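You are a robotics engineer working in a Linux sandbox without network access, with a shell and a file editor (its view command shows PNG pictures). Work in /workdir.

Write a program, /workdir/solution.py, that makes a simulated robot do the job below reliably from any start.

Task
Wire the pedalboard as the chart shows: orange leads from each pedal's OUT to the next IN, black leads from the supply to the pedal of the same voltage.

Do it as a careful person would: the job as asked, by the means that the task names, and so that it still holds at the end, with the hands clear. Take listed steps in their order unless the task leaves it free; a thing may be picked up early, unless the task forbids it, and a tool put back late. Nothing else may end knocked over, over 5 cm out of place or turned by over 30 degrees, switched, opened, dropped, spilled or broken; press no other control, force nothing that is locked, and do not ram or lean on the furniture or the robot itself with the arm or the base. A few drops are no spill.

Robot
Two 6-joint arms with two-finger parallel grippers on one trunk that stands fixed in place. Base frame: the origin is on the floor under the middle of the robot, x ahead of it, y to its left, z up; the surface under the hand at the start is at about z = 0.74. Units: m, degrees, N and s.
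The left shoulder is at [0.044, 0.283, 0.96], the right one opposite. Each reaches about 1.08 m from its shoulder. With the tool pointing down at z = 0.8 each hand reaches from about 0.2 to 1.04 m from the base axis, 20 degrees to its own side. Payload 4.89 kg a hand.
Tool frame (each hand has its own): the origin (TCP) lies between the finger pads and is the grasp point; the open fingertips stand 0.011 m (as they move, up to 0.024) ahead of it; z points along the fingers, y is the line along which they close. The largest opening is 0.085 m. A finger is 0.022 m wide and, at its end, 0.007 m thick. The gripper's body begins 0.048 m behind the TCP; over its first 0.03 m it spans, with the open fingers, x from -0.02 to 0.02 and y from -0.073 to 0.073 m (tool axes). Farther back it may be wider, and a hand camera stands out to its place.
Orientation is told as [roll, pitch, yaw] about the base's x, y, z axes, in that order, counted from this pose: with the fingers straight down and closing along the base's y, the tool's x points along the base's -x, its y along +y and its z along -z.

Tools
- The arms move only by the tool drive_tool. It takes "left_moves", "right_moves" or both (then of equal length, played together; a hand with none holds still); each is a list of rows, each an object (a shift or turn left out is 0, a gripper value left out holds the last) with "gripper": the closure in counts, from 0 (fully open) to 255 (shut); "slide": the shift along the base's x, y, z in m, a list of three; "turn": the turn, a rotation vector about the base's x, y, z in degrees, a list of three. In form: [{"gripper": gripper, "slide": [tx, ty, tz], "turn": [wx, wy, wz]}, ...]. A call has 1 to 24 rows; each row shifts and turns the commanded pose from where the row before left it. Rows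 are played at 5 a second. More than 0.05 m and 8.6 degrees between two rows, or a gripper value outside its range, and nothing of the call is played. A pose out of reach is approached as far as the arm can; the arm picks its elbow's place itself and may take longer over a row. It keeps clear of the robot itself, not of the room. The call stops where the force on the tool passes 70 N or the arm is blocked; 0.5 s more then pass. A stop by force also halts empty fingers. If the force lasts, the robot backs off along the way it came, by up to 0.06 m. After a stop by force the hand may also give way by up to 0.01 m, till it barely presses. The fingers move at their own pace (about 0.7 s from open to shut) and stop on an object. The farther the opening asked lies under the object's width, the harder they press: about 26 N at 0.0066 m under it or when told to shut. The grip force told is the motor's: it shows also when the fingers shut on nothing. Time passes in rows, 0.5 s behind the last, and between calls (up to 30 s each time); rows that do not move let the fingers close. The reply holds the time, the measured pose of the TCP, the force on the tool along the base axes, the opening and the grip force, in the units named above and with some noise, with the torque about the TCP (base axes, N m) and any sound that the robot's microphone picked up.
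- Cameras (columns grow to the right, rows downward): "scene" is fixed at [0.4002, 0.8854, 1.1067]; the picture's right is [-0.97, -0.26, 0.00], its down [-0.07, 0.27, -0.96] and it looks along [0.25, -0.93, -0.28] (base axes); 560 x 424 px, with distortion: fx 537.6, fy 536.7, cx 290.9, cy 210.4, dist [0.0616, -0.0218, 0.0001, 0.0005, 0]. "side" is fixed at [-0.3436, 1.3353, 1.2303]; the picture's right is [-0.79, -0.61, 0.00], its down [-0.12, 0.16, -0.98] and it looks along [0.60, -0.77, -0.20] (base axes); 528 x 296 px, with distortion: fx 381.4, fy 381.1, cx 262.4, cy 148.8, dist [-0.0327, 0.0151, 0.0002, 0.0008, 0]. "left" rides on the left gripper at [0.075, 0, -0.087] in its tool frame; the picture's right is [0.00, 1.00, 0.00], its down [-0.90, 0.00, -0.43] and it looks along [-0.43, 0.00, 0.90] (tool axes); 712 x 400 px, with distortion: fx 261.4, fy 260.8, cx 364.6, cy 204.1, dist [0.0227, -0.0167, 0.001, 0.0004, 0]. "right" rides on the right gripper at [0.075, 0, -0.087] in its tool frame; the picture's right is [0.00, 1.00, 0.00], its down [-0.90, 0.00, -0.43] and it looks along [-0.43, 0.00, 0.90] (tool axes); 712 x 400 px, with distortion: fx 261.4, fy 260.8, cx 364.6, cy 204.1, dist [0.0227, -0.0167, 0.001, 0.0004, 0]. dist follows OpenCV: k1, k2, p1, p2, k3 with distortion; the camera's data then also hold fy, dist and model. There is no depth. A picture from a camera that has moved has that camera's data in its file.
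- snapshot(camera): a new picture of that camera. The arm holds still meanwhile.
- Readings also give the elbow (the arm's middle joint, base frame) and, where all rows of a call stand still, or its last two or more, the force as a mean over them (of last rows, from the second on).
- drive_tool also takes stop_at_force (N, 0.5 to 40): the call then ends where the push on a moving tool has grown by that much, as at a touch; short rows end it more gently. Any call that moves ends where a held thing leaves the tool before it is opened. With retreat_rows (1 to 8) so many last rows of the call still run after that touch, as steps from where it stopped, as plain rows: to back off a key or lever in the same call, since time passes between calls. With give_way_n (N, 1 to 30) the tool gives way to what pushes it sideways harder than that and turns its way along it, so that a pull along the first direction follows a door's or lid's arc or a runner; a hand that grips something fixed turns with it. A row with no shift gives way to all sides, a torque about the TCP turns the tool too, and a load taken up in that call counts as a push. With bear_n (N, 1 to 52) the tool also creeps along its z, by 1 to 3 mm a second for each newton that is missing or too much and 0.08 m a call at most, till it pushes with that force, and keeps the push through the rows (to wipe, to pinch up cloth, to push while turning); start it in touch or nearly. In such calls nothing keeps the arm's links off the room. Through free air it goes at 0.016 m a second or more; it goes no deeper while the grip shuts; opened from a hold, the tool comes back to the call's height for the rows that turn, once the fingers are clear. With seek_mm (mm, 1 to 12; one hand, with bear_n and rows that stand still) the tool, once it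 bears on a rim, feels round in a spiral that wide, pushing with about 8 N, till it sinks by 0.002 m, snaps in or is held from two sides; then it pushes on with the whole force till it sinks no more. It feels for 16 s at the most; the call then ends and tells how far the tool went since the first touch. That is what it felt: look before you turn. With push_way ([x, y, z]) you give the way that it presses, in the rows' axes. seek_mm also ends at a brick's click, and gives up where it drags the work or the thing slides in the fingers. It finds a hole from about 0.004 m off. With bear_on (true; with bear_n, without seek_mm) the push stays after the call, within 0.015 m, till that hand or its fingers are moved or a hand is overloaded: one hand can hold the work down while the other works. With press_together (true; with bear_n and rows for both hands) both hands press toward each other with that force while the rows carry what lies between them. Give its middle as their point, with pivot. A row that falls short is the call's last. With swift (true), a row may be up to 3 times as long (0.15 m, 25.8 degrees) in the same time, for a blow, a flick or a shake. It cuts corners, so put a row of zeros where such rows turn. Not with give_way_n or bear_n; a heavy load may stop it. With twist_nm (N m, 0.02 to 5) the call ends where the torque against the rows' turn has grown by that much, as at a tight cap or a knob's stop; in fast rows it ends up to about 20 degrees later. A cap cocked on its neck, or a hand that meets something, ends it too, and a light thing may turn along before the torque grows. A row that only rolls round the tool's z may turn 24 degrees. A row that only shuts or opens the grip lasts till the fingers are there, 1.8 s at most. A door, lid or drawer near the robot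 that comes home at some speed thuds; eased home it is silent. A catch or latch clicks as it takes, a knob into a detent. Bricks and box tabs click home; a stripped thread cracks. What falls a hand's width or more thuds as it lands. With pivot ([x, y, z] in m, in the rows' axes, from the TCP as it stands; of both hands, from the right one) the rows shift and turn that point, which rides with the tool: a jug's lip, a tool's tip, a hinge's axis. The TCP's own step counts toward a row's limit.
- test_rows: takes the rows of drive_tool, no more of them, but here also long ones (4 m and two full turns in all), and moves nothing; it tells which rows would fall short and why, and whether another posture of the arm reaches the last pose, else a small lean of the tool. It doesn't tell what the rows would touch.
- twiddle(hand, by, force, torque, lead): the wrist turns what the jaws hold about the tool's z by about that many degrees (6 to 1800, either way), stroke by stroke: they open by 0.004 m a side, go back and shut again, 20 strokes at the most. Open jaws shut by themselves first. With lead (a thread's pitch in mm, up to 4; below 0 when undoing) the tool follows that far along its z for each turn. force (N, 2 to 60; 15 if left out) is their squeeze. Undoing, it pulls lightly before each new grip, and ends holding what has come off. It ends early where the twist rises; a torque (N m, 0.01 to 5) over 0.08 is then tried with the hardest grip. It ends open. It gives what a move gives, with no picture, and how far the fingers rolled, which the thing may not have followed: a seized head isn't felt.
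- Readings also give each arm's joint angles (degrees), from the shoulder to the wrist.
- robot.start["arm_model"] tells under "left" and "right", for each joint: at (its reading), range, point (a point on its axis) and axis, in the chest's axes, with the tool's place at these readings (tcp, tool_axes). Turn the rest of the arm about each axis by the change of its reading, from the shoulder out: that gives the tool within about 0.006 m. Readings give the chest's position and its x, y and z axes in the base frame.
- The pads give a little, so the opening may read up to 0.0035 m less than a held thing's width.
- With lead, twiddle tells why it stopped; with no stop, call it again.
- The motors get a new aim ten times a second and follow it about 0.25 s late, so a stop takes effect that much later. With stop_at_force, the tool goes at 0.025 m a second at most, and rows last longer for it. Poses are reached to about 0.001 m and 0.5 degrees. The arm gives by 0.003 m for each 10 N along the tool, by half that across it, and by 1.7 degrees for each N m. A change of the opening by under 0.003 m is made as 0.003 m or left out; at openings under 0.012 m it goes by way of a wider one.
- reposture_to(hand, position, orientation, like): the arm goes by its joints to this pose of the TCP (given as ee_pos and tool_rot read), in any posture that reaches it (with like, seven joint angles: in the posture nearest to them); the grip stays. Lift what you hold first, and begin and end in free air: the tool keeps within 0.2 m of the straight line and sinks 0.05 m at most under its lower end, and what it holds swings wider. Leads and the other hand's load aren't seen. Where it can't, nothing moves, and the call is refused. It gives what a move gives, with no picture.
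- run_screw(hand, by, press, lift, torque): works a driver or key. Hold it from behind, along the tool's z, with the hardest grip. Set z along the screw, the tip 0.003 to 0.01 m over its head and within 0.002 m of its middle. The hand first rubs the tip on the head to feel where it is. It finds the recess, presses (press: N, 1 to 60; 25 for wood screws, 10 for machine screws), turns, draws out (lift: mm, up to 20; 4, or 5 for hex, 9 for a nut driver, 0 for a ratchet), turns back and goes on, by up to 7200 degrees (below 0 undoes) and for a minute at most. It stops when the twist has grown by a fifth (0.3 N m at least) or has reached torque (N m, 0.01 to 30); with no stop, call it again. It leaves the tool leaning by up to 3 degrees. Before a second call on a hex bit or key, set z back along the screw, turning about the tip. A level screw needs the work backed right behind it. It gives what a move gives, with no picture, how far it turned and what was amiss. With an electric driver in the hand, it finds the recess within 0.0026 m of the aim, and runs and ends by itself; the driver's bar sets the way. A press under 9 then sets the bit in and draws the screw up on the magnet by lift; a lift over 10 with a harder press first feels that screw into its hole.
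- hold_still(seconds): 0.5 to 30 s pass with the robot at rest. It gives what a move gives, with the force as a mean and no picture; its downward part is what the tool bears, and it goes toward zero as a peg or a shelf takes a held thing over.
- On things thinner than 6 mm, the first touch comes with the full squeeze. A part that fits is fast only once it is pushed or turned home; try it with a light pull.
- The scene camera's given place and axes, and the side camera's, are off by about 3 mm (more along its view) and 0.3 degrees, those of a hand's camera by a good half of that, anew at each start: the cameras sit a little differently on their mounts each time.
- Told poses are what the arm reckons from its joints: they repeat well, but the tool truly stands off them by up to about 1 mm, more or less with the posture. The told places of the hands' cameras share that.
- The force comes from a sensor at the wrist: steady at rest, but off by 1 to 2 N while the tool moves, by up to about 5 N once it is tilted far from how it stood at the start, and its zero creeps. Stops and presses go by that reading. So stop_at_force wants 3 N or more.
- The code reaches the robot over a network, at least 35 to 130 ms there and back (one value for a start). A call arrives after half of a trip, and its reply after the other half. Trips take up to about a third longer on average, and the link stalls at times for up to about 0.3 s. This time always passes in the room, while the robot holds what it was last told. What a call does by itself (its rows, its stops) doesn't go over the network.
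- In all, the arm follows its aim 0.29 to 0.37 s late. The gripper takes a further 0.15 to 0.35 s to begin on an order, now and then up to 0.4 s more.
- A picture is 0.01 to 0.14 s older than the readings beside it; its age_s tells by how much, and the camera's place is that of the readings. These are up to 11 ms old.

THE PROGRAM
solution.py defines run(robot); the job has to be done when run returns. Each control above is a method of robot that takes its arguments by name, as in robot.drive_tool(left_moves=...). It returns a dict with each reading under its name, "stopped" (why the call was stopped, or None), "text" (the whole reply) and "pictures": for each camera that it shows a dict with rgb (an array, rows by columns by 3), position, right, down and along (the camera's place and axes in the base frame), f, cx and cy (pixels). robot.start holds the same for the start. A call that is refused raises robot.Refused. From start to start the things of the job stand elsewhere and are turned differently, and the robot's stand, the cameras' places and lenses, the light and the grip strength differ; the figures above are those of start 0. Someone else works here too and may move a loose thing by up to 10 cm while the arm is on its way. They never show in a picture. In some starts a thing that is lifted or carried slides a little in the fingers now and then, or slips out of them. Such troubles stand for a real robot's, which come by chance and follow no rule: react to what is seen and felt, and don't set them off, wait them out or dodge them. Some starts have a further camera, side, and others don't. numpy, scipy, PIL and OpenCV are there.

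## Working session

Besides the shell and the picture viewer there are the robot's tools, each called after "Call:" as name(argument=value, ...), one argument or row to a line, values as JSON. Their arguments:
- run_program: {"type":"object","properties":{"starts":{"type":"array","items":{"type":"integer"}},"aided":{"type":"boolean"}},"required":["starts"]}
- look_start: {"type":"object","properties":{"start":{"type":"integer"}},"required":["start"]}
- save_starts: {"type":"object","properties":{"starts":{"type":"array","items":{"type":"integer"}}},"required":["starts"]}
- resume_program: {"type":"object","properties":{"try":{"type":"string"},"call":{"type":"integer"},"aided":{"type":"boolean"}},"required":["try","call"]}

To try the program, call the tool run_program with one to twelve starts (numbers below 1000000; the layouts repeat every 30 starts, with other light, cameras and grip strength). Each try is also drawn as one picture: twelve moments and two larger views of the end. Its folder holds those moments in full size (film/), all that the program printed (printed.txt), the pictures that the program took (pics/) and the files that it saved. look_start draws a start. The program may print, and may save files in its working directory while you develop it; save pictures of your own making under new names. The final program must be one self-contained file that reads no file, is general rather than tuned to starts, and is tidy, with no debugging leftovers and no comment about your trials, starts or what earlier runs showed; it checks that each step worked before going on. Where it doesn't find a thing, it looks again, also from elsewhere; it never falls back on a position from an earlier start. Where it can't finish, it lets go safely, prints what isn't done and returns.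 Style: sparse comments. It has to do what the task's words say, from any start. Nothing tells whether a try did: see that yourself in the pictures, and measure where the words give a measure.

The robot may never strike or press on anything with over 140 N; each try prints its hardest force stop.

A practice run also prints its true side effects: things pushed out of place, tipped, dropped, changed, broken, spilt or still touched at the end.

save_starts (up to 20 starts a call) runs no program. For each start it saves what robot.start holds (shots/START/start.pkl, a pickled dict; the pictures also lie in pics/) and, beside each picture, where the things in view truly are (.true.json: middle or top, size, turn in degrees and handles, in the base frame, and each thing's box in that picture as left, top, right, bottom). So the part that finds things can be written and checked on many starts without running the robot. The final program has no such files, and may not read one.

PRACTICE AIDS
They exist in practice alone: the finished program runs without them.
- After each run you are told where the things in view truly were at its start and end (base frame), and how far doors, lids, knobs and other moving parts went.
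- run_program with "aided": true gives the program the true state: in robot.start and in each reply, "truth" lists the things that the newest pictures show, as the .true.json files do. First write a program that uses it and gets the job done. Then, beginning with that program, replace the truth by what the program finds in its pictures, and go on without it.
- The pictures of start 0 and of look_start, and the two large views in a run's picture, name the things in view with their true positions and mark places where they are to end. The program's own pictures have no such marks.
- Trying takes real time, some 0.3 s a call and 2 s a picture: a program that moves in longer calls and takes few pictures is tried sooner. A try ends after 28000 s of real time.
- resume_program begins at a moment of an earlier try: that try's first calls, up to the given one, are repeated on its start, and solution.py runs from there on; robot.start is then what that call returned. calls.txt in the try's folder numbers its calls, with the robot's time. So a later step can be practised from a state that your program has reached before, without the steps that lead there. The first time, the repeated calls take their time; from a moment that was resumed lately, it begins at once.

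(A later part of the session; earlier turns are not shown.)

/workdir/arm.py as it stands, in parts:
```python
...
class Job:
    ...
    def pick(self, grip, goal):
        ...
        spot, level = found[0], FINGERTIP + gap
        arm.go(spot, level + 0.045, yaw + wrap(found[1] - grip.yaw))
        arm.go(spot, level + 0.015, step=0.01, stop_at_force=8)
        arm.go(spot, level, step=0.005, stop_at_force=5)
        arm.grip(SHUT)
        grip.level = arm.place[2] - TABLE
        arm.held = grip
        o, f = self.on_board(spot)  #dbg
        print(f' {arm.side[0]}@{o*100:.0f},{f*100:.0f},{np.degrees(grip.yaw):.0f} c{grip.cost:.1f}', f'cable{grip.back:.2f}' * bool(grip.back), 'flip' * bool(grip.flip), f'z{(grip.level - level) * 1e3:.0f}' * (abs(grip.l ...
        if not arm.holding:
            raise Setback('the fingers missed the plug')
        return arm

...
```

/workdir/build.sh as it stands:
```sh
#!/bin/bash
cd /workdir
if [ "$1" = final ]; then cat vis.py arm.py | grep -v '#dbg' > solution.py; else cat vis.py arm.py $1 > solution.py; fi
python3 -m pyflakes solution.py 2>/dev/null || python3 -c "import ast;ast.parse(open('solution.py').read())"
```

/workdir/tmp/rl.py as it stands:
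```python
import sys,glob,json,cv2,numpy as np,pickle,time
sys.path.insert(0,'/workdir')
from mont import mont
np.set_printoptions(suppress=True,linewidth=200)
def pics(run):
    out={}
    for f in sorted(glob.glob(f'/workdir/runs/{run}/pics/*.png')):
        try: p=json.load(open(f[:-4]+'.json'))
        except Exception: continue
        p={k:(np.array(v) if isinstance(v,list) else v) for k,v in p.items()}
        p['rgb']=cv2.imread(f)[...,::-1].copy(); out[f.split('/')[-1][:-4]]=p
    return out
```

```bash
cd /workdir && sed -i "s/\* (abs(grip.level - level) > 0.0015)/* bool(abs(grip.level - level) > 0.0015)/" arm.py && ./build.sh && time python3 tmp/mock.py 011_start3 1.0 2>&1 | cut -c1-200 | tail -40;  python3 tmp/mock.py 011_start7 1.0 2>&1 | cut -c1-200 | tail -30
```

```text
[ 0.6805 -0.0102  0.035 ] [ 0.6792 -0.0112  0.0323] (19, 16) [[0.0009, 0.0018, -0.0011], [-0.0013, 0.0001, -0.0021]]

park r@-19,18,62 c0.0    
park l@2,18,63 c0.0    
park l@0,14,62 c0.0    
park l@2,18,63 c0.7    
park l@0,14,62 c0.7    
spread orange  l@21,8,79 c0.3    w13.0
spread orange  l@21,8,80 c1.0    w13.0
spread orange  l@13,11,79 c1.3 cable0.09   w13.0
spread orange  l@11,11,79 c1.3 cable0.11   w13.0
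spread orange  l@9,12,71 c1.4 cable0.13   w13.0
spread orange  l@7,11,83 c1.4 cable0.15   w13.0
first 0.181 [10. 12.] l@24,18,53 c0.0    w13.0 grip 1.5,-4.4,0.3 hole [[-0.0, -0.4]] in 35:0 35:0 max 0
second 0.137 l@8,10,-46 c0.3    w13.0 grip -3.5,0.0,12.0 SETBACK the plug sits askew in the fingers
second 0.137 l@8,13,-64 c0.0    w13.0 grip -2.0,0.4,-12.6 SETBACK the plug sits askew in the fingers
second 0.137 SETBACK the lead is no longer there
second 0.137 SETBACK the lead is no longer there
second 0.137 SETBACK the lead is no longer there
second 0.137 SETBACK the lead is no longer there
second 0.137 l@13,14,-5 c1.4 cable0.13   w13.0
second 0.137 l@14,16,-6 c1.4 cable0.15   w13.0
second 0.137 l@13,18,-26 c1.5 cable0.17   w13.0
second 0.137 SETBACK the lead is no longer there
second 0.137 l@13,13,-9 c1.3 cable0.12   w13.0
second 0.137 SETBACK the free plug was not seen
second 0.137 SETBACK the lead is no longer there
second 0.137 l@14,18,-29 c2.5 cable0.16   w13.0
second 0.137 SETBACK the lead is no longer there
second 0.137 SETBACK the lead is no longer there
second 0.137 l@14,18,-29 c3.5 cable0.16   w13.0
second 0.137 SETBACK the lead is no longer there
Not done: FUZZ OUT to CHORUS IN
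Not done: CHORUS OUT to ECHO IN
Not done: ECHO OUT to AMP IN
Not done: SUPPLY to ECHO
Not done: SUPPLY to CHORUS
Not done: SUPPLY to FUZZ
353
[ 0.6258 -0.0057  0.0138] [ 0.6271 -0.0064  0.0102] (19, 16) [[0.0006, -0.0015, 0.0022], [-0.0016, 0.0004, -0.0002]]

park r@-9,33,102 c0.0    
park l@12,20,129 c0.0    
park SETBACK the lead is no longer there
park l@12,20,129 c0.7    
park SETBACK the lead is no longer there
shift l@11,9,79 c0.3    w13.0
shift l@11,9,79 c1.0    w13.0
spread orange  l@36,-3,96 c0.0    w13.0
stage l@36,-2,96 c0.7    w13.0
stage l@36,-2,96 c1.4    w13.0
stage l@36,-2,96 c2.1    w13.0
spread orange  l@36,-7,96 c0.0    w13.0
spread orange  l@36,-7,96 c0.7    w13.0
spread orange  l@32,-7,96 c1.1 cable0.05   w13.0
spread orange  l@30,-7,96 c1.2 cable0.07   w13.0
spread orange  l@36,-7,96 c1.4    w13.0
spread orange  l@36,-7,96 c2.1    w13.0
spread orange  l@31,-3,95 c1.1 cable0.05   w13.0
Not done: FUZZ OUT to CHORUS IN
Not done: CHORUS OUT to ECHO IN
Not done: ECHO OUT to AMP IN
Not done: SUPPLY to ECHO
Not done: SUPPLY to CHORUS
Not done: SUPPLY to FUZZ
267
real	0m49.160s
user	0m46.954s
sys	0m2.564s
```

```bash
cd /workdir && cat > dbg.py <<'EOF'


import builtins
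_LOG = []
def print(*a, end='\n'):
    text = ' '.join(str(x) for x in a if not (isinstance(x, str) and x == '')) + end
    with open('log.txt', 'a') as f:
        f.write(text)
    if text.startswith('Not done'):
        builtins.print(text, end='')
EOF
./build.sh dbg.py
```

```text
(no output)
```

Call:
run_program(
  starts=[30,31,32,34,35,36,37,38,39,40,52,59],
)

```text
start 30: the program ran to its end; ended at 1251 s after 621 calls; force stops 0; side effects: none; picture: runs/015_start30/film.png
truly, at the start (base frame, m): patch lead middle [0.714, 0.266, 0.743]; patch plug middle [0.716, 0.38, 0.747], turned 1.0 degrees; patch plug middle [0.758, 0.378, 0.747], turned 4.0 degrees; patch lead middle [0.679, -0.027, 0.748]; patch plug middle [0.665, 0.09, 0.747], turned -170.0 degrees; patch plug middle [0.712, 0.081, 0.748], turned 173.0 degrees; patch lead middle [0.666, -0.303, 0.743]; patch plug middle [0.654, -0.185, 0.747], turned 3.0 degrees; patch plug middle [0.696, -0.188, 0.747], turned 142.0 degrees; power lead middle [0.48, 0.108, 0.743]; power plug middle [0.524, 0.207, 0.746], turned -9.0 degrees; power plug middle [0.559, 0.183, 0.746], turned -29.0 degrees; power lead middle [0.62, -0.055, 0.743]; power plug middle [0.55, 0.029, 0.746], turned 40.0 degrees; power plug middle [0.587, 0.048, 0.746], turned -162.0 degrees; power lead middle [0.444, -0.201, 0.743]
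truly, at the end (base frame, m): patch lead middle [0.624, 0.209, 0.76]; patch plug middle [0.739, 0.213, 0.776], turned -89.0 degrees; patch plug middle [0.736, 0.169, 0.776], turned -86.0 degrees; patch lead middle [0.621, 0.037, 0.761]; patch plug middle [0.727, -0.043, 0.776], turned -95.0 degrees; patch plug middle [0.734, 0.107, 0.776], turned -94.0 degrees; patch lead middle [0.608, -0.136, 0.759]; patch plug middle [0.725, -0.105, 0.776], turned -91.0 degrees; patch plug middle [0.721, -0.174, 0.776], turned -74.0 degrees; power lead middle [0.628, 0.087, 0.765]; power plug middle [0.722, 0.001, 0.776], turned 88.0 degrees; power plug middle [0.728, 0.138, 0.776], turned -94.0 degrees; power lead middle [0.65, 0.176, 0.769]; power plug middle [0.725, 0.063, 0.776], turned 88.0 degrees; power plug middle [0.733, 0.244, 0.776], turned -94.0 degrees; power lead middle [0.626, -0.04, 0.766]

start 31: the program ran to its end; ended at 1589 s after 739 calls; force stops 0; side effects: power lead3 a is still touched; power lead3 is still touched; picture: runs/015_start31/film.png
truly, at the start (base frame, m): patch lead middle [0.685, 0.163, 0.744]; patch plug middle [0.682, 0.226, 0.747], turned 52.0 degrees; patch plug middle [0.715, 0.252, 0.747], turned 43.0 degrees; patch lead middle [0.566, -0.146, 0.743]; patch plug middle [0.554, -0.028, 0.747], turned 3.0 degrees; patch plug middle [0.596, -0.031, 0.747], turned 139.0 degrees; patch lead middle [0.572, -0.389, 0.743]; patch plug middle [0.554, -0.272, 0.747], turned 6.0 degrees; patch plug middle [0.596, -0.273, 0.747], turned 142.0 degrees; power lead middle [0.438, 0.113, 0.743]; power plug middle [0.39, 0.21, 0.746], turned 42.0 degrees; power plug middle [0.431, 0.221, 0.746], turned 21.0 degrees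; power lead middle [0.531, -0.249, 0.743]; power plug middle [0.453, -0.173, 0.746], turned 51.0 degrees; power plug middle [0.488, -0.149, 0.746], turned 40.0 degrees; power lead middle [0.477, -0.421, 0.743]
truly, at the end (base frame, m): patch lead middle [0.583, 0.069, 0.761]; patch plug middle [0.639, 0.033, 0.776], turned 87.0 degrees; patch plug middle [0.637, -0.011, 0.776], turned -82.0 degrees; patch lead middle [0.524, -0.145, 0.76]; patch plug middle [0.636, -0.073, 0.776], turned -92.0 degrees; patch plug middle [0.632, -0.223, 0.776], turned -83.0 degrees; patch lead middle [0.519, -0.319, 0.76]; patch plug middle [0.628, -0.354, 0.776], turned -93.0 degrees; patch plug middle [0.63, -0.285, 0.776], turned -93.0 degrees; power lead middle [0.463, 0.128, 0.742]; power plug middle [0.423, 0.229, 0.746], turned 6.0 degrees; power plug middle [0.439, 0.228, 0.746], turned -153.0 degrees; power lead middle [0.218, -0.035, 0.684]; power plug middle [0.322, 0.043, 0.746], turned 165.0 degrees; power plug middle [0.193, -0.048, 0.519], turned 114.0 degrees; power lead middle [0.475, -0.251, 0.823]
Not done: SUPPLY to ECHO
Not done: SUPPLY to CHORUS
Not done: SUPPLY to FUZZ

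start 32: the program ran to its end; ended at 1160 s after 594 calls; force stops 0; side effects: none; picture: runs/015_start32/film.png
truly, at the start (base frame, m): patch lead middle [0.572, 0.066, 0.743]; patch plug middle [0.541, 0.156, 0.747], turned 27.0 degrees; patch plug middle [0.582, 0.166, 0.747], turned 178.0 degrees; patch lead middle [0.541, -0.105, 0.745]; patch plug middle [0.547, 0.016, 0.747], turned 139.0 degrees; patch plug middle [0.588, 0.003, 0.747], turned 123.0 degrees; patch lead middle [0.581, -0.364, 0.743]; patch plug middle [0.552, -0.248, 0.747], turned 13.0 degrees; patch plug middle [0.594, -0.245, 0.747], turned 146.0 degrees; power lead middle [0.463, 0.192, 0.743]; power plug middle [0.489, 0.297, 0.746], turned 2.0 degrees; power plug middle [0.527, 0.28, 0.746], turned -19.0 degrees; power lead middle [0.513, -0.136, 0.742]; power plug middle [0.438, -0.056, 0.746], turned -154.0 degrees; power plug middle [0.473, -0.035, 0.746], turned -174.0 degrees; power lead middle [0.465, -0.331, 0.743]
truly, at the end (base frame, m): patch lead middle [0.549, 0.112, 0.759]; patch plug middle [0.643, 0.117, 0.776], turned 84.0 degrees; patch plug middle [0.641, 0.073, 0.776], turned 71.0 degrees; patch lead middle [0.539, -0.053, 0.763]; patch plug middle [0.639, 0.011, 0.776], turned 90.0 degrees; patch plug middle [0.634, -0.139, 0.776], turned -95.0 degrees; patch lead middle [0.515, -0.235, 0.76]; patch plug middle [0.631, -0.201, 0.776], turned -92.0 degrees; patch plug middle [0.629, -0.27, 0.776], turned -85.0 degrees; power lead middle [0.555, 0.039, 0.771]; power plug middle [0.63, -0.033, 0.777], turned -97.0 degrees; power plug middle [0.637, 0.148, 0.776], turned 87.0 degrees; power lead middle [0.532, -0.034, 0.762];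 power plug middle [0.633, 0.042, 0.776], turned -92.0 degrees; power plug middle [0.628, -0.095, 0.776], turned 89.0 degrees; power lead middle [0.582, -0.161, 0.764]

start 34: the program ran to its end; ended at 1761 s after 963 calls; force stops 0; side effects: power lead2 a on the floor; power lead2 b on the floor; picture: runs/015_start34/film.png
truly, at the start (base frame, m): patch lead middle [0.746, 0.256, 0.743]; patch plug middle [0.675, 0.351, 0.747], turned 34.0 degrees; patch plug middle [0.713, 0.37, 0.747], turned -155.0 degrees; patch lead middle [0.648, -0.039, 0.743]; patch plug middle [0.597, 0.068, 0.747], turned 23.0 degrees; patch plug middle [0.638, 0.08, 0.747], turned 159.0 degrees; patch lead middle [0.635, -0.354, 0.743]; patch plug middle [0.597, -0.241, 0.747], turned 16.0 degrees; patch plug middle [0.639, -0.235, 0.747], turned 155.0 degrees; power lead middle [0.56, 0.284, 0.743]; power plug middle [0.537, 0.39, 0.746], turned 27.0 degrees; power plug middle [0.579, 0.391, 0.746], turned 7.0 degrees; power lead middle [0.47, -0.029, 0.743]; power plug middle [0.488, 0.078, 0.746], turned 6.0 degrees; power plug middle [0.527, 0.064, 0.746], turned -15.0 degrees; power lead middle [0.474, -0.245, 0.743]
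truly, at the end (base frame, m): patch lead middle [0.582, 0.121, 0.771]; patch plug middle [0.695, 0.154, 0.776], turned -92.0 degrees; patch plug middle [0.693, 0.11, 0.776], turned -92.0 degrees; patch lead middle [0.58, -0.024, 0.77]; patch plug middle [0.691, 0.048, 0.776], turned -90.0 degrees; patch plug middle [0.686, -0.101, 0.776], turned -80.0 degrees; patch lead middle [0.567, -0.195, 0.76]; patch plug middle [0.683, -0.163, 0.776], turned -91.0 degrees; patch plug middle [0.681, -0.232, 0.776], turned -89.0 degrees; power lead middle [0.596, -0.014, 0.769]; power plug middle [0.68, -0.057, 0.776], turned -92.0 degrees; power plug middle [0.685, 0.08, 0.776], turned 87.0 degrees; power lead middle [0.352, 0.194, 0.003]; power plug middle [0.306, 0.198, 0.006], turned -129.0 degrees; power plug middle [0.267, 0.103, 0.006], turned -136.0 degrees; power lead middle [0.578, -0.091, 0.761]
Not done: SUPPLY to FUZZ

start 35: the program ran to its end; ended at 1367 s after 714 calls; force stops 0; side effects: power lead2 a on the floor; power lead2 b on the floor; picture: runs/015_start35/film.png
truly, at the start (base frame, m): patch lead middle [0.629, 0.195, 0.744]; patch plug middle [0.657, 0.307, 0.747], turned 156.0 degrees; patch plug middle [0.691, 0.299, 0.747], turned 157.0 degrees; patch lead middle [0.626, -0.046, 0.743]; patch plug middle [0.599, 0.07, 0.747], turned 12.0 degrees; patch plug middle [0.641, 0.072, 0.747], turned 145.0 degrees; patch lead middle [0.59, -0.332, 0.744]; patch plug middle [0.593, -0.213, 0.747], turned 167.0 degrees; patch plug middle [0.634, -0.221, 0.747], turned 168.0 degrees; power lead middle [0.554, 0.183, 0.743]; power plug middle [0.47, 0.251, 0.746], turned 55.0 degrees; power plug middle [0.502, 0.278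, 0.746], turned -162.0 degrees; power lead middle [0.541, -0.014, 0.743]; power plug middle [0.508, 0.09, 0.746], turned 26.0 degrees; power plug middle [0.55, 0.095, 0.746], turned 42.0 degrees; power lead middle [0.533, -0.344, 0.743]
truly, at the end (base frame, m): patch lead middle [0.559, 0.108, 0.76]; patch plug middle [0.673, 0.131, 0.776], turned -88.0 degrees; patch plug middle [0.674, 0.087, 0.776], turned -84.0 degrees; patch lead middle [0.567, -0.049, 0.759]; patch plug middle [0.675, 0.025, 0.776], turned -87.0 degrees; patch plug middle [0.678, -0.125, 0.776], turned -86.0 degrees; patch lead middle [0.565, -0.222, 0.759]; patch plug middle [0.679, -0.187, 0.776], turned -87.0 degrees; patch plug middle [0.68, -0.256, 0.776], turned 90.0 degrees; power lead middle [0.599, -0.093, 0.756]; power plug middle [0.67, -0.081, 0.776], turned -89.0 degrees; power plug middle [0.671, -0.156, 0.776], turned 90.0 degrees; power lead middle [0.144, 0.383, 0.004]; power plug middle [0.175, 0.243, 0.006], turned 81.0 degrees; power plug middle [0.271, 0.493, 0.006], turned -66.0 degrees; power lead middle [0.583, 0.035, 0.775]
Not done: SUPPLY to FUZZ

start 36: the program ran to its end; ended at 698 s after 366 calls; force stops 0; side effects: none; picture: runs/015_start36/film.png
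truly, at the start (base frame, m): patch lead middle [0.745, 0.209, 0.743]; patch plug middle [0.714, 0.324, 0.747], turned 171.0 degrees; patch plug middle [0.756, 0.327, 0.747], turned 173.0 degrees; patch lead middle [0.671, -0.16, 0.743]; patch plug middle [0.653, -0.047, 0.747], turned 14.0 degrees; patch plug middle [0.695, -0.047, 0.747], turned 83.0 degrees; patch lead middle [0.671, -0.35, 0.745]; patch plug middle [0.655, -0.232, 0.747], turned -122.0 degrees; patch plug middle [0.697, -0.234, 0.747], turned 38.0 degrees; power lead middle [0.595, 0.198, 0.743]; power plug middle [0.545, 0.295, 0.746], turned 43.0 degrees; power plug middle [0.585, 0.306, 0.746], turned 22.0 degrees; power lead middle [0.608, -0.064, 0.743]; power plug middle [0.567, 0.037, 0.746], turned 38.0 degrees; power plug middle [0.608, 0.045, 0.746], turned 28.0 degrees; power lead middle [0.643, -0.341, 0.742]
truly, at the end (base frame, m): patch lead middle [0.657, 0.225, 0.748]; patch plug middle [0.615, 0.341, 0.748], turned -44.0 degrees; patch plug middle [0.648, 0.309, 0.748], turned -133.0 degrees; patch lead middle [0.67, -0.16, 0.743]; patch plug middle [0.653, -0.047, 0.747], turned 9.0 degrees; patch plug middle [0.695, -0.047, 0.747], turned 49.0 degrees; patch lead middle [0.678, -0.351, 0.743]; patch plug middle [0.661, -0.234, 0.747], turned 77.0 degrees; patch plug middle [0.697, -0.234, 0.747], turned 145.0 degrees; power lead middle [0.595, 0.198, 0.743]; power plug middle [0.545, 0.295, 0.746], turned 43.0 degrees; power plug middle [0.585, 0.306, 0.746], turned 23.0 degrees; power lead middle [0.312, 0.017, 0.68]; power plug middle [0.411, 0.102, 0.746], turned 161.0 degrees; power plug middle [0.291, 0.003, 0.512], turned 122.0 degrees; power lead middle [0.31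, -0.284, 0.678]
Not done: FUZZ OUT to CHORUS IN
Not done: CHORUS OUT to ECHO IN
Not done: ECHO OUT to AMP IN
Not done: SUPPLY to ECHO
Not done: SUPPLY to CHORUS
Not done: SUPPLY to FUZZ

start 37: the program ran to its end; ended at 1336 s after 710 calls; force stops 0; side effects: none; picture: runs/015_start37/film.png
truly, at the start (base frame, m): patch lead middle [0.679, 0.249, 0.743]; patch plug middle [0.648, 0.364, 0.747], turned 6.0 degrees; patch plug middle [0.69, 0.368, 0.747], turned 170.0 degrees; patch lead middle [0.553, -0.001, 0.744]; patch plug middle [0.545, 0.118, 0.747], turned 179.0 degrees; patch plug middle [0.586, 0.114, 0.747], turned 173.0 degrees; patch lead middle [0.55, -0.265, 0.743]; patch plug middle [0.548, -0.147, 0.747], turned -1.0 degrees; patch plug middle [0.589, -0.153, 0.747], turned 137.0 degrees; power lead middle [0.489, 0.171, 0.743]; power plug middle [0.421, 0.256, 0.746], turned 48.0 degrees; power plug middle [0.458, 0.275, 0.746], turned 84.0 degrees; power lead middle [0.507, 0.042, 0.743]; power plug middle [0.423, 0.111, 0.746], turned 42.0 degrees; power plug middle [0.456, 0.138, 0.746], turned -155.0 degrees; power lead middle [0.445, -0.196, 0.743]
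truly, at the end (base frame, m): patch lead middle [0.512, 0.157, 0.759]; patch plug middle [0.621, 0.176, 0.776], turned 91.0 degrees; patch plug middle [0.622, 0.132, 0.776], turned -89.0 degrees; patch lead middle [0.525, -0.005, 0.76]; patch plug middle [0.623, -0.08, 0.776], turned 81.0 degrees; patch plug middle [0.622, 0.07, 0.776], turned -86.0 degrees; patch lead middle [0.51, -0.177, 0.76]; patch plug middle [0.624, -0.142, 0.776], turned 93.0 degrees; patch plug middle [0.626, -0.211, 0.776], turned 94.0 degrees; power lead middle [0.305, 0.392, 0.743]; power plug middle [0.331, 0.29, 0.746], turned -9.0 degrees; power plug middle [0.303, 0.288, 0.747], turned 171.0 degrees; power lead middle [0.275, 0.062, 0.746]; power plug middle [0.342, 0.185, 0.746], turned -60.0 degrees; power plug middle [0.391, -0.008, 0.746], turned 106.0 degrees; power lead middle [0.196, -0.016, 0.598]
Not done: SUPPLY to ECHO
Not done: SUPPLY to CHORUS
Not done: SUPPLY to FUZZ

start 38: the program ran to its end; ended at 1247 s after 673 calls; force stops 0; side effects: none; picture: runs/015_start38/film.png
truly, at the start (base frame, m): patch lead middle [0.573, 0.284, 0.743]; patch plug middle [0.614, 0.395, 0.747], turned -23.0 degrees; patch plug middle [0.65, 0.374, 0.747], turned 116.0 degrees; patch lead middle [0.656, -0.066, 0.743]; patch plug middle [0.594, 0.035, 0.747], turned 93.0 degrees; patch plug middle [0.633, 0.051, 0.747], turned -162.0 degrees; patch lead middle [0.623, -0.266, 0.743]; patch plug middle [0.613, -0.147, 0.747], turned 3.0 degrees; patch plug middle [0.655, -0.151, 0.747], turned 46.0 degrees; power lead middle [0.474, 0.174, 0.743]; power plug middle [0.397, 0.25, 0.746], turned 58.0 degrees; power plug middle [0.432, 0.274, 0.746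], turned 45.0 degrees; power lead middle [0.487, -0.021, 0.742]; power plug middle [0.458, 0.087, 0.746], turned 155.0 degrees; power plug middle [0.498, 0.077, 0.746], turned -10.0 degrees; power lead middle [0.477, -0.178, 0.743]
truly, at the end (base frame, m): patch lead middle [0.577, 0.187, 0.759]; patch plug middle [0.693, 0.207, 0.776], turned -86.0 degrees; patch plug middle [0.692, 0.163, 0.776], turned -88.0 degrees; patch lead middle [0.585, 0.008, 0.765]; patch plug middle [0.691, 0.101, 0.776], turned -91.0 degrees; patch plug middle [0.689, -0.049, 0.776], turned -88.0 degrees; patch lead middle [0.572, -0.142, 0.76]; patch plug middle [0.688, -0.111, 0.776], turned 88.0 degrees; patch plug middle [0.687, -0.18, 0.776], turned 88.0 degrees; power lead middle [0.621, 0.121, 0.77]; power plug middle [0.683, 0.057, 0.776], turned -92.0 degrees; power plug middle [0.686, 0.238, 0.776], turned 90.0 degrees; power lead middle [0.633, 0.017, 0.778]; power plug middle [0.683, 0.026, 0.776], turned -93.0 degrees; power plug middle [0.681, -0.08, 0.776], turned 89.0 degrees; power lead middle [0.628, 0.02, 0.768]

start 39: the program ran to its end; ended at 1365 s after 715 calls; force stops 0; side effects: none; picture: runs/015_start39/film.png
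truly, at the start (base frame, m): patch lead middle [0.666, 0.144, 0.743]; patch plug middle [0.707, 0.255, 0.747], turned -27.0 degrees; patch plug middle [0.743, 0.234, 0.747], turned -28.0 degrees; patch lead middle [0.624, -0.13, 0.743]; patch plug middle [0.604, -0.013, 0.747], turned 11.0 degrees; patch plug middle [0.646, -0.013, 0.747], turned 141.0 degrees; patch lead middle [0.638, -0.365, 0.743]; patch plug middle [0.593, -0.255, 0.747], turned 21.0 degrees; patch plug middle [0.634, -0.246, 0.747], turned 155.0 degrees; power lead middle [0.515, 0.093, 0.742]; power plug middle [0.462, 0.166, 0.746], turned 25.0 degrees; power plug middle [0.504, 0.171, 0.746], turned 12.0 degrees; power lead middle [0.571, -0.058, 0.742]; power plug middle [0.526, 0.034, 0.746], turned 169.0 degrees; power plug middle [0.563, 0.053, 0.746], turned 40.0 degrees; power lead middle [0.417, -0.244, 0.743]
truly, at the end (base frame, m): patch lead middle [0.571, -0.012, 0.78]; patch plug middle [0.664, 0.058, 0.776], turned -87.0 degrees; patch plug middle [0.667, 0.014, 0.776], turned -86.0 degrees; patch lead middle [0.578, -0.128, 0.765]; patch plug middle [0.671, -0.048, 0.776], turned 97.0 degrees; patch plug middle [0.68, -0.197, 0.776], turned 94.0 degrees; patch lead middle [0.571, -0.302, 0.76]; patch plug middle [0.684, -0.259, 0.776], turned -86.0 degrees; patch plug middle [0.688, -0.328, 0.776], turned 91.0 degrees; power lead middle [0.584, -0.021, 0.764]; power plug middle [0.666, -0.092, 0.776], turned -89.0 degrees; power plug middle [0.656, 0.089, 0.776], turned -92.0 degrees; power lead middle [0.57, -0.077, 0.776]; power plug middle [0.662, -0.017, 0.777], turned 96.0 degrees; power plug middle [0.67, -0.154, 0.776], turned -87.0 degrees; power lead middle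 [0.572, -0.182, 0.768]

start 40: the program ran to its end; ended at 1639 s after 769 calls; force stops 0; side effects: power lead2 a is still touched; power lead3 a is still touched; power lead3 is still touched; picture: runs/015_start40/film.png
truly, at the start (base frame, m): patch lead middle [0.62, 0.267, 0.743]; patch plug middle [0.582, 0.38, 0.747], turned 170.0 degrees; patch plug middle [0.624, 0.386, 0.747], turned 12.0 degrees; patch lead middle [0.588, 0.007, 0.743]; patch plug middle [0.545, 0.118, 0.747], turned 19.0 degrees; patch plug middle [0.587, 0.126, 0.747], turned 154.0 degrees; patch lead middle [0.545, -0.304, 0.743]; patch plug middle [0.542, -0.185, 0.747], turned -1.0 degrees; patch plug middle [0.584, -0.192, 0.747], turned 138.0 degrees; power lead middle [0.415, 0.248, 0.743]; power plug middle [0.443, 0.353, 0.746], turned 0.0 degrees; power plug middle [0.48, 0.335, 0.746], turned -20.0 degrees; power lead middle [0.486, -0.014, 0.743]; power plug middle [0.412, 0.065, 0.746], turned 58.0 degrees; power plug middle [0.447, 0.087, 0.746], turned 38.0 degrees; power lead middle [0.448, -0.301, 0.743]
truly, at the end (base frame, m): patch lead middle [0.525, 0.146, 0.768]; patch plug middle [0.635, 0.182, 0.776], turned -93.0 degrees; patch plug middle [0.634, 0.138, 0.776], turned 88.0 degrees; patch lead middle [0.519, 0.004, 0.76]; patch plug middle [0.631, 0.076, 0.776], turned -92.0 degrees; patch plug middle [0.626, -0.074, 0.776], turned -92.0 degrees; patch lead middle [0.507, -0.167, 0.76]; patch plug middle [0.623, -0.136, 0.776], turned -96.0 degrees; patch plug middle [0.621, -0.205, 0.776], turned 82.0 degrees; power lead middle [0.179, 0.034, 0.588]; power plug middle [0.186, 0.036, 0.396], turned -92.0 degrees;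 power plug middle [0.224, 0.014, 0.747], turned 52.0 degrees; power lead middle [0.095, 0.101, 0.099]; power plug middle [0.108, 0.004, 0.146], turned 45.0 degrees; power plug middle [0.175, 0.017, 0.052], turned 39.0 degrees; power lead middle [0.104, 0.104, 0.108]
Not done: SUPPLY to ECHO
Not done: SUPPLY to CHORUS
Not done: SUPPLY to FUZZ

start 52: the program ran to its end; ended at 2354 s after 1191 calls; force stops 0; side effects: none; picture: runs/015_start52/film.png
truly, at the start (base frame, m): patch lead middle [0.677, 0.11, 0.743]; patch plug middle [0.603, 0.203, 0.747], turned 168.0 degrees; patch plug middle [0.639, 0.223, 0.747], turned 43.0 degrees; patch lead middle [0.606, -0.201, 0.743]; patch plug middle [0.595, -0.081, 0.747], turned -8.0 degrees; patch plug middle [0.636, -0.091, 0.747], turned 35.0 degrees; patch lead middle [0.623, -0.412, 0.744]; patch plug middle [0.602, -0.295, 0.747], turned 178.0 degrees; patch plug middle [0.646, -0.295, 0.747], turned 178.0 degrees; power lead middle [0.541, 0.228, 0.743]; power plug middle [0.54, 0.337, 0.746], turned 14.0 degrees; power plug middle [0.581, 0.329, 0.746], turned -5.0 degrees; power lead middle [0.522, -0.055, 0.743]; power plug middle [0.558, 0.048, 0.746], turned -4.0 degrees; power plug middle [0.594, 0.027, 0.746], turned -24.0 degrees; power lead middle [0.565, -0.356, 0.743]
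truly, at the end (base frame, m): patch lead middle [0.586, 0.049, 0.769]; patch plug middle [0.689, 0.102, 0.776], turned -89.0 degrees; patch plug middle [0.69, 0.058, 0.776], turned -89.0 degrees; patch lead middle [0.583, -0.09, 0.758]; patch plug middle [0.691, -0.004, 0.776], turned -87.0 degrees; patch plug middle [0.693, -0.154, 0.776], turned -75.0 degrees; patch lead middle [0.58, -0.252, 0.76]; patch plug middle [0.695, -0.216, 0.776], turned 75.0 degrees; patch plug middle [0.696, -0.285, 0.776], turned 90.0 degrees; power lead middle [0.605, -0.08, 0.767]; power plug middle [0.685, -0.111, 0.776], turned -87.0 degrees; power plug middle [0.683, 0.027, 0.776], turned 32.0 degrees; power lead middle [0.537, -0.137, 0.764]; power plug middle [0.451, -0.12, 0.746], turned -123.0 degrees; power plug middle [0.686, -0.184, 0.776], turned -94.0 degrees; power lead middle [0.232, 0.126, 0.572]
Not done: SUPPLY to ECHO
Not done: SUPPLY to FUZZ

start 59: the program ran to its end; ended at 1734 s after 900 calls; force stops 1, the hardest at 70 N; side effects: none; picture: runs/015_start59/film.png
truly, at the start (base frame, m): patch lead middle [0.665, 0.211, 0.743]; patch plug middle [0.601, 0.311, 0.747], turned 44.0 degrees; patch plug middle [0.64, 0.327, 0.747], turned 174.0 degrees; patch lead middle [0.579, -0.11, 0.743]; patch plug middle [0.554, 0.006, 0.747], turned 10.0 degrees; patch plug middle [0.596, 0.007, 0.747], turned 144.0 degrees; patch lead middle [0.571, -0.349, 0.743]; patch plug middle [0.539, -0.234, 0.747], turned 13.0 degrees; patch plug middle [0.581, -0.23, 0.747], turned 147.0 degrees; power lead middle [0.475, 0.168, 0.743]; power plug middle [0.429, 0.266, 0.746], turned 40.0 degrees; power plug middle [0.469, 0.276, 0.746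], turned 20.0 degrees; power lead middle [0.468, -0.215, 0.743]; power plug middle [0.43, -0.113, 0.746], turned 19.0 degrees; power plug middle [0.471, -0.106, 0.746], turned 147.0 degrees; power lead middle [0.452, -0.333, 0.743]
truly, at the end (base frame, m): patch lead middle [0.511, 0.072, 0.76]; patch plug middle [0.62, 0.11, 0.776], turned 88.0 degrees; patch plug middle [0.62, 0.066, 0.776], turned -88.0 degrees; patch lead middle [0.512, -0.073, 0.759]; patch plug middle [0.621, 0.004, 0.776], turned -84.0 degrees; patch plug middle [0.623, -0.146, 0.776], turned -83.0 degrees; patch lead middle [0.51, -0.243, 0.76]; patch plug middle [0.624, -0.208, 0.776], turned 77.0 degrees; patch plug middle [0.625, -0.277, 0.776], turned 89.0 degrees; power lead middle [0.235, 0.134, 0.748]; power plug middle [0.197, 0.172, 0.692], turned 20.0 degrees; power plug middle [0.326, 0.146, 0.746], turned 68.0 degrees; power lead middle [0.573, -0.048, 0.764]; power plug middle [0.616, -0.102, 0.776], turned 91.0 degrees; power plug middle [0.614, 0.034, 0.776], turned 93.0 degrees; power lead middle [0.514, -0.127, 0.758]
Not done: SUPPLY to FUZZ
```

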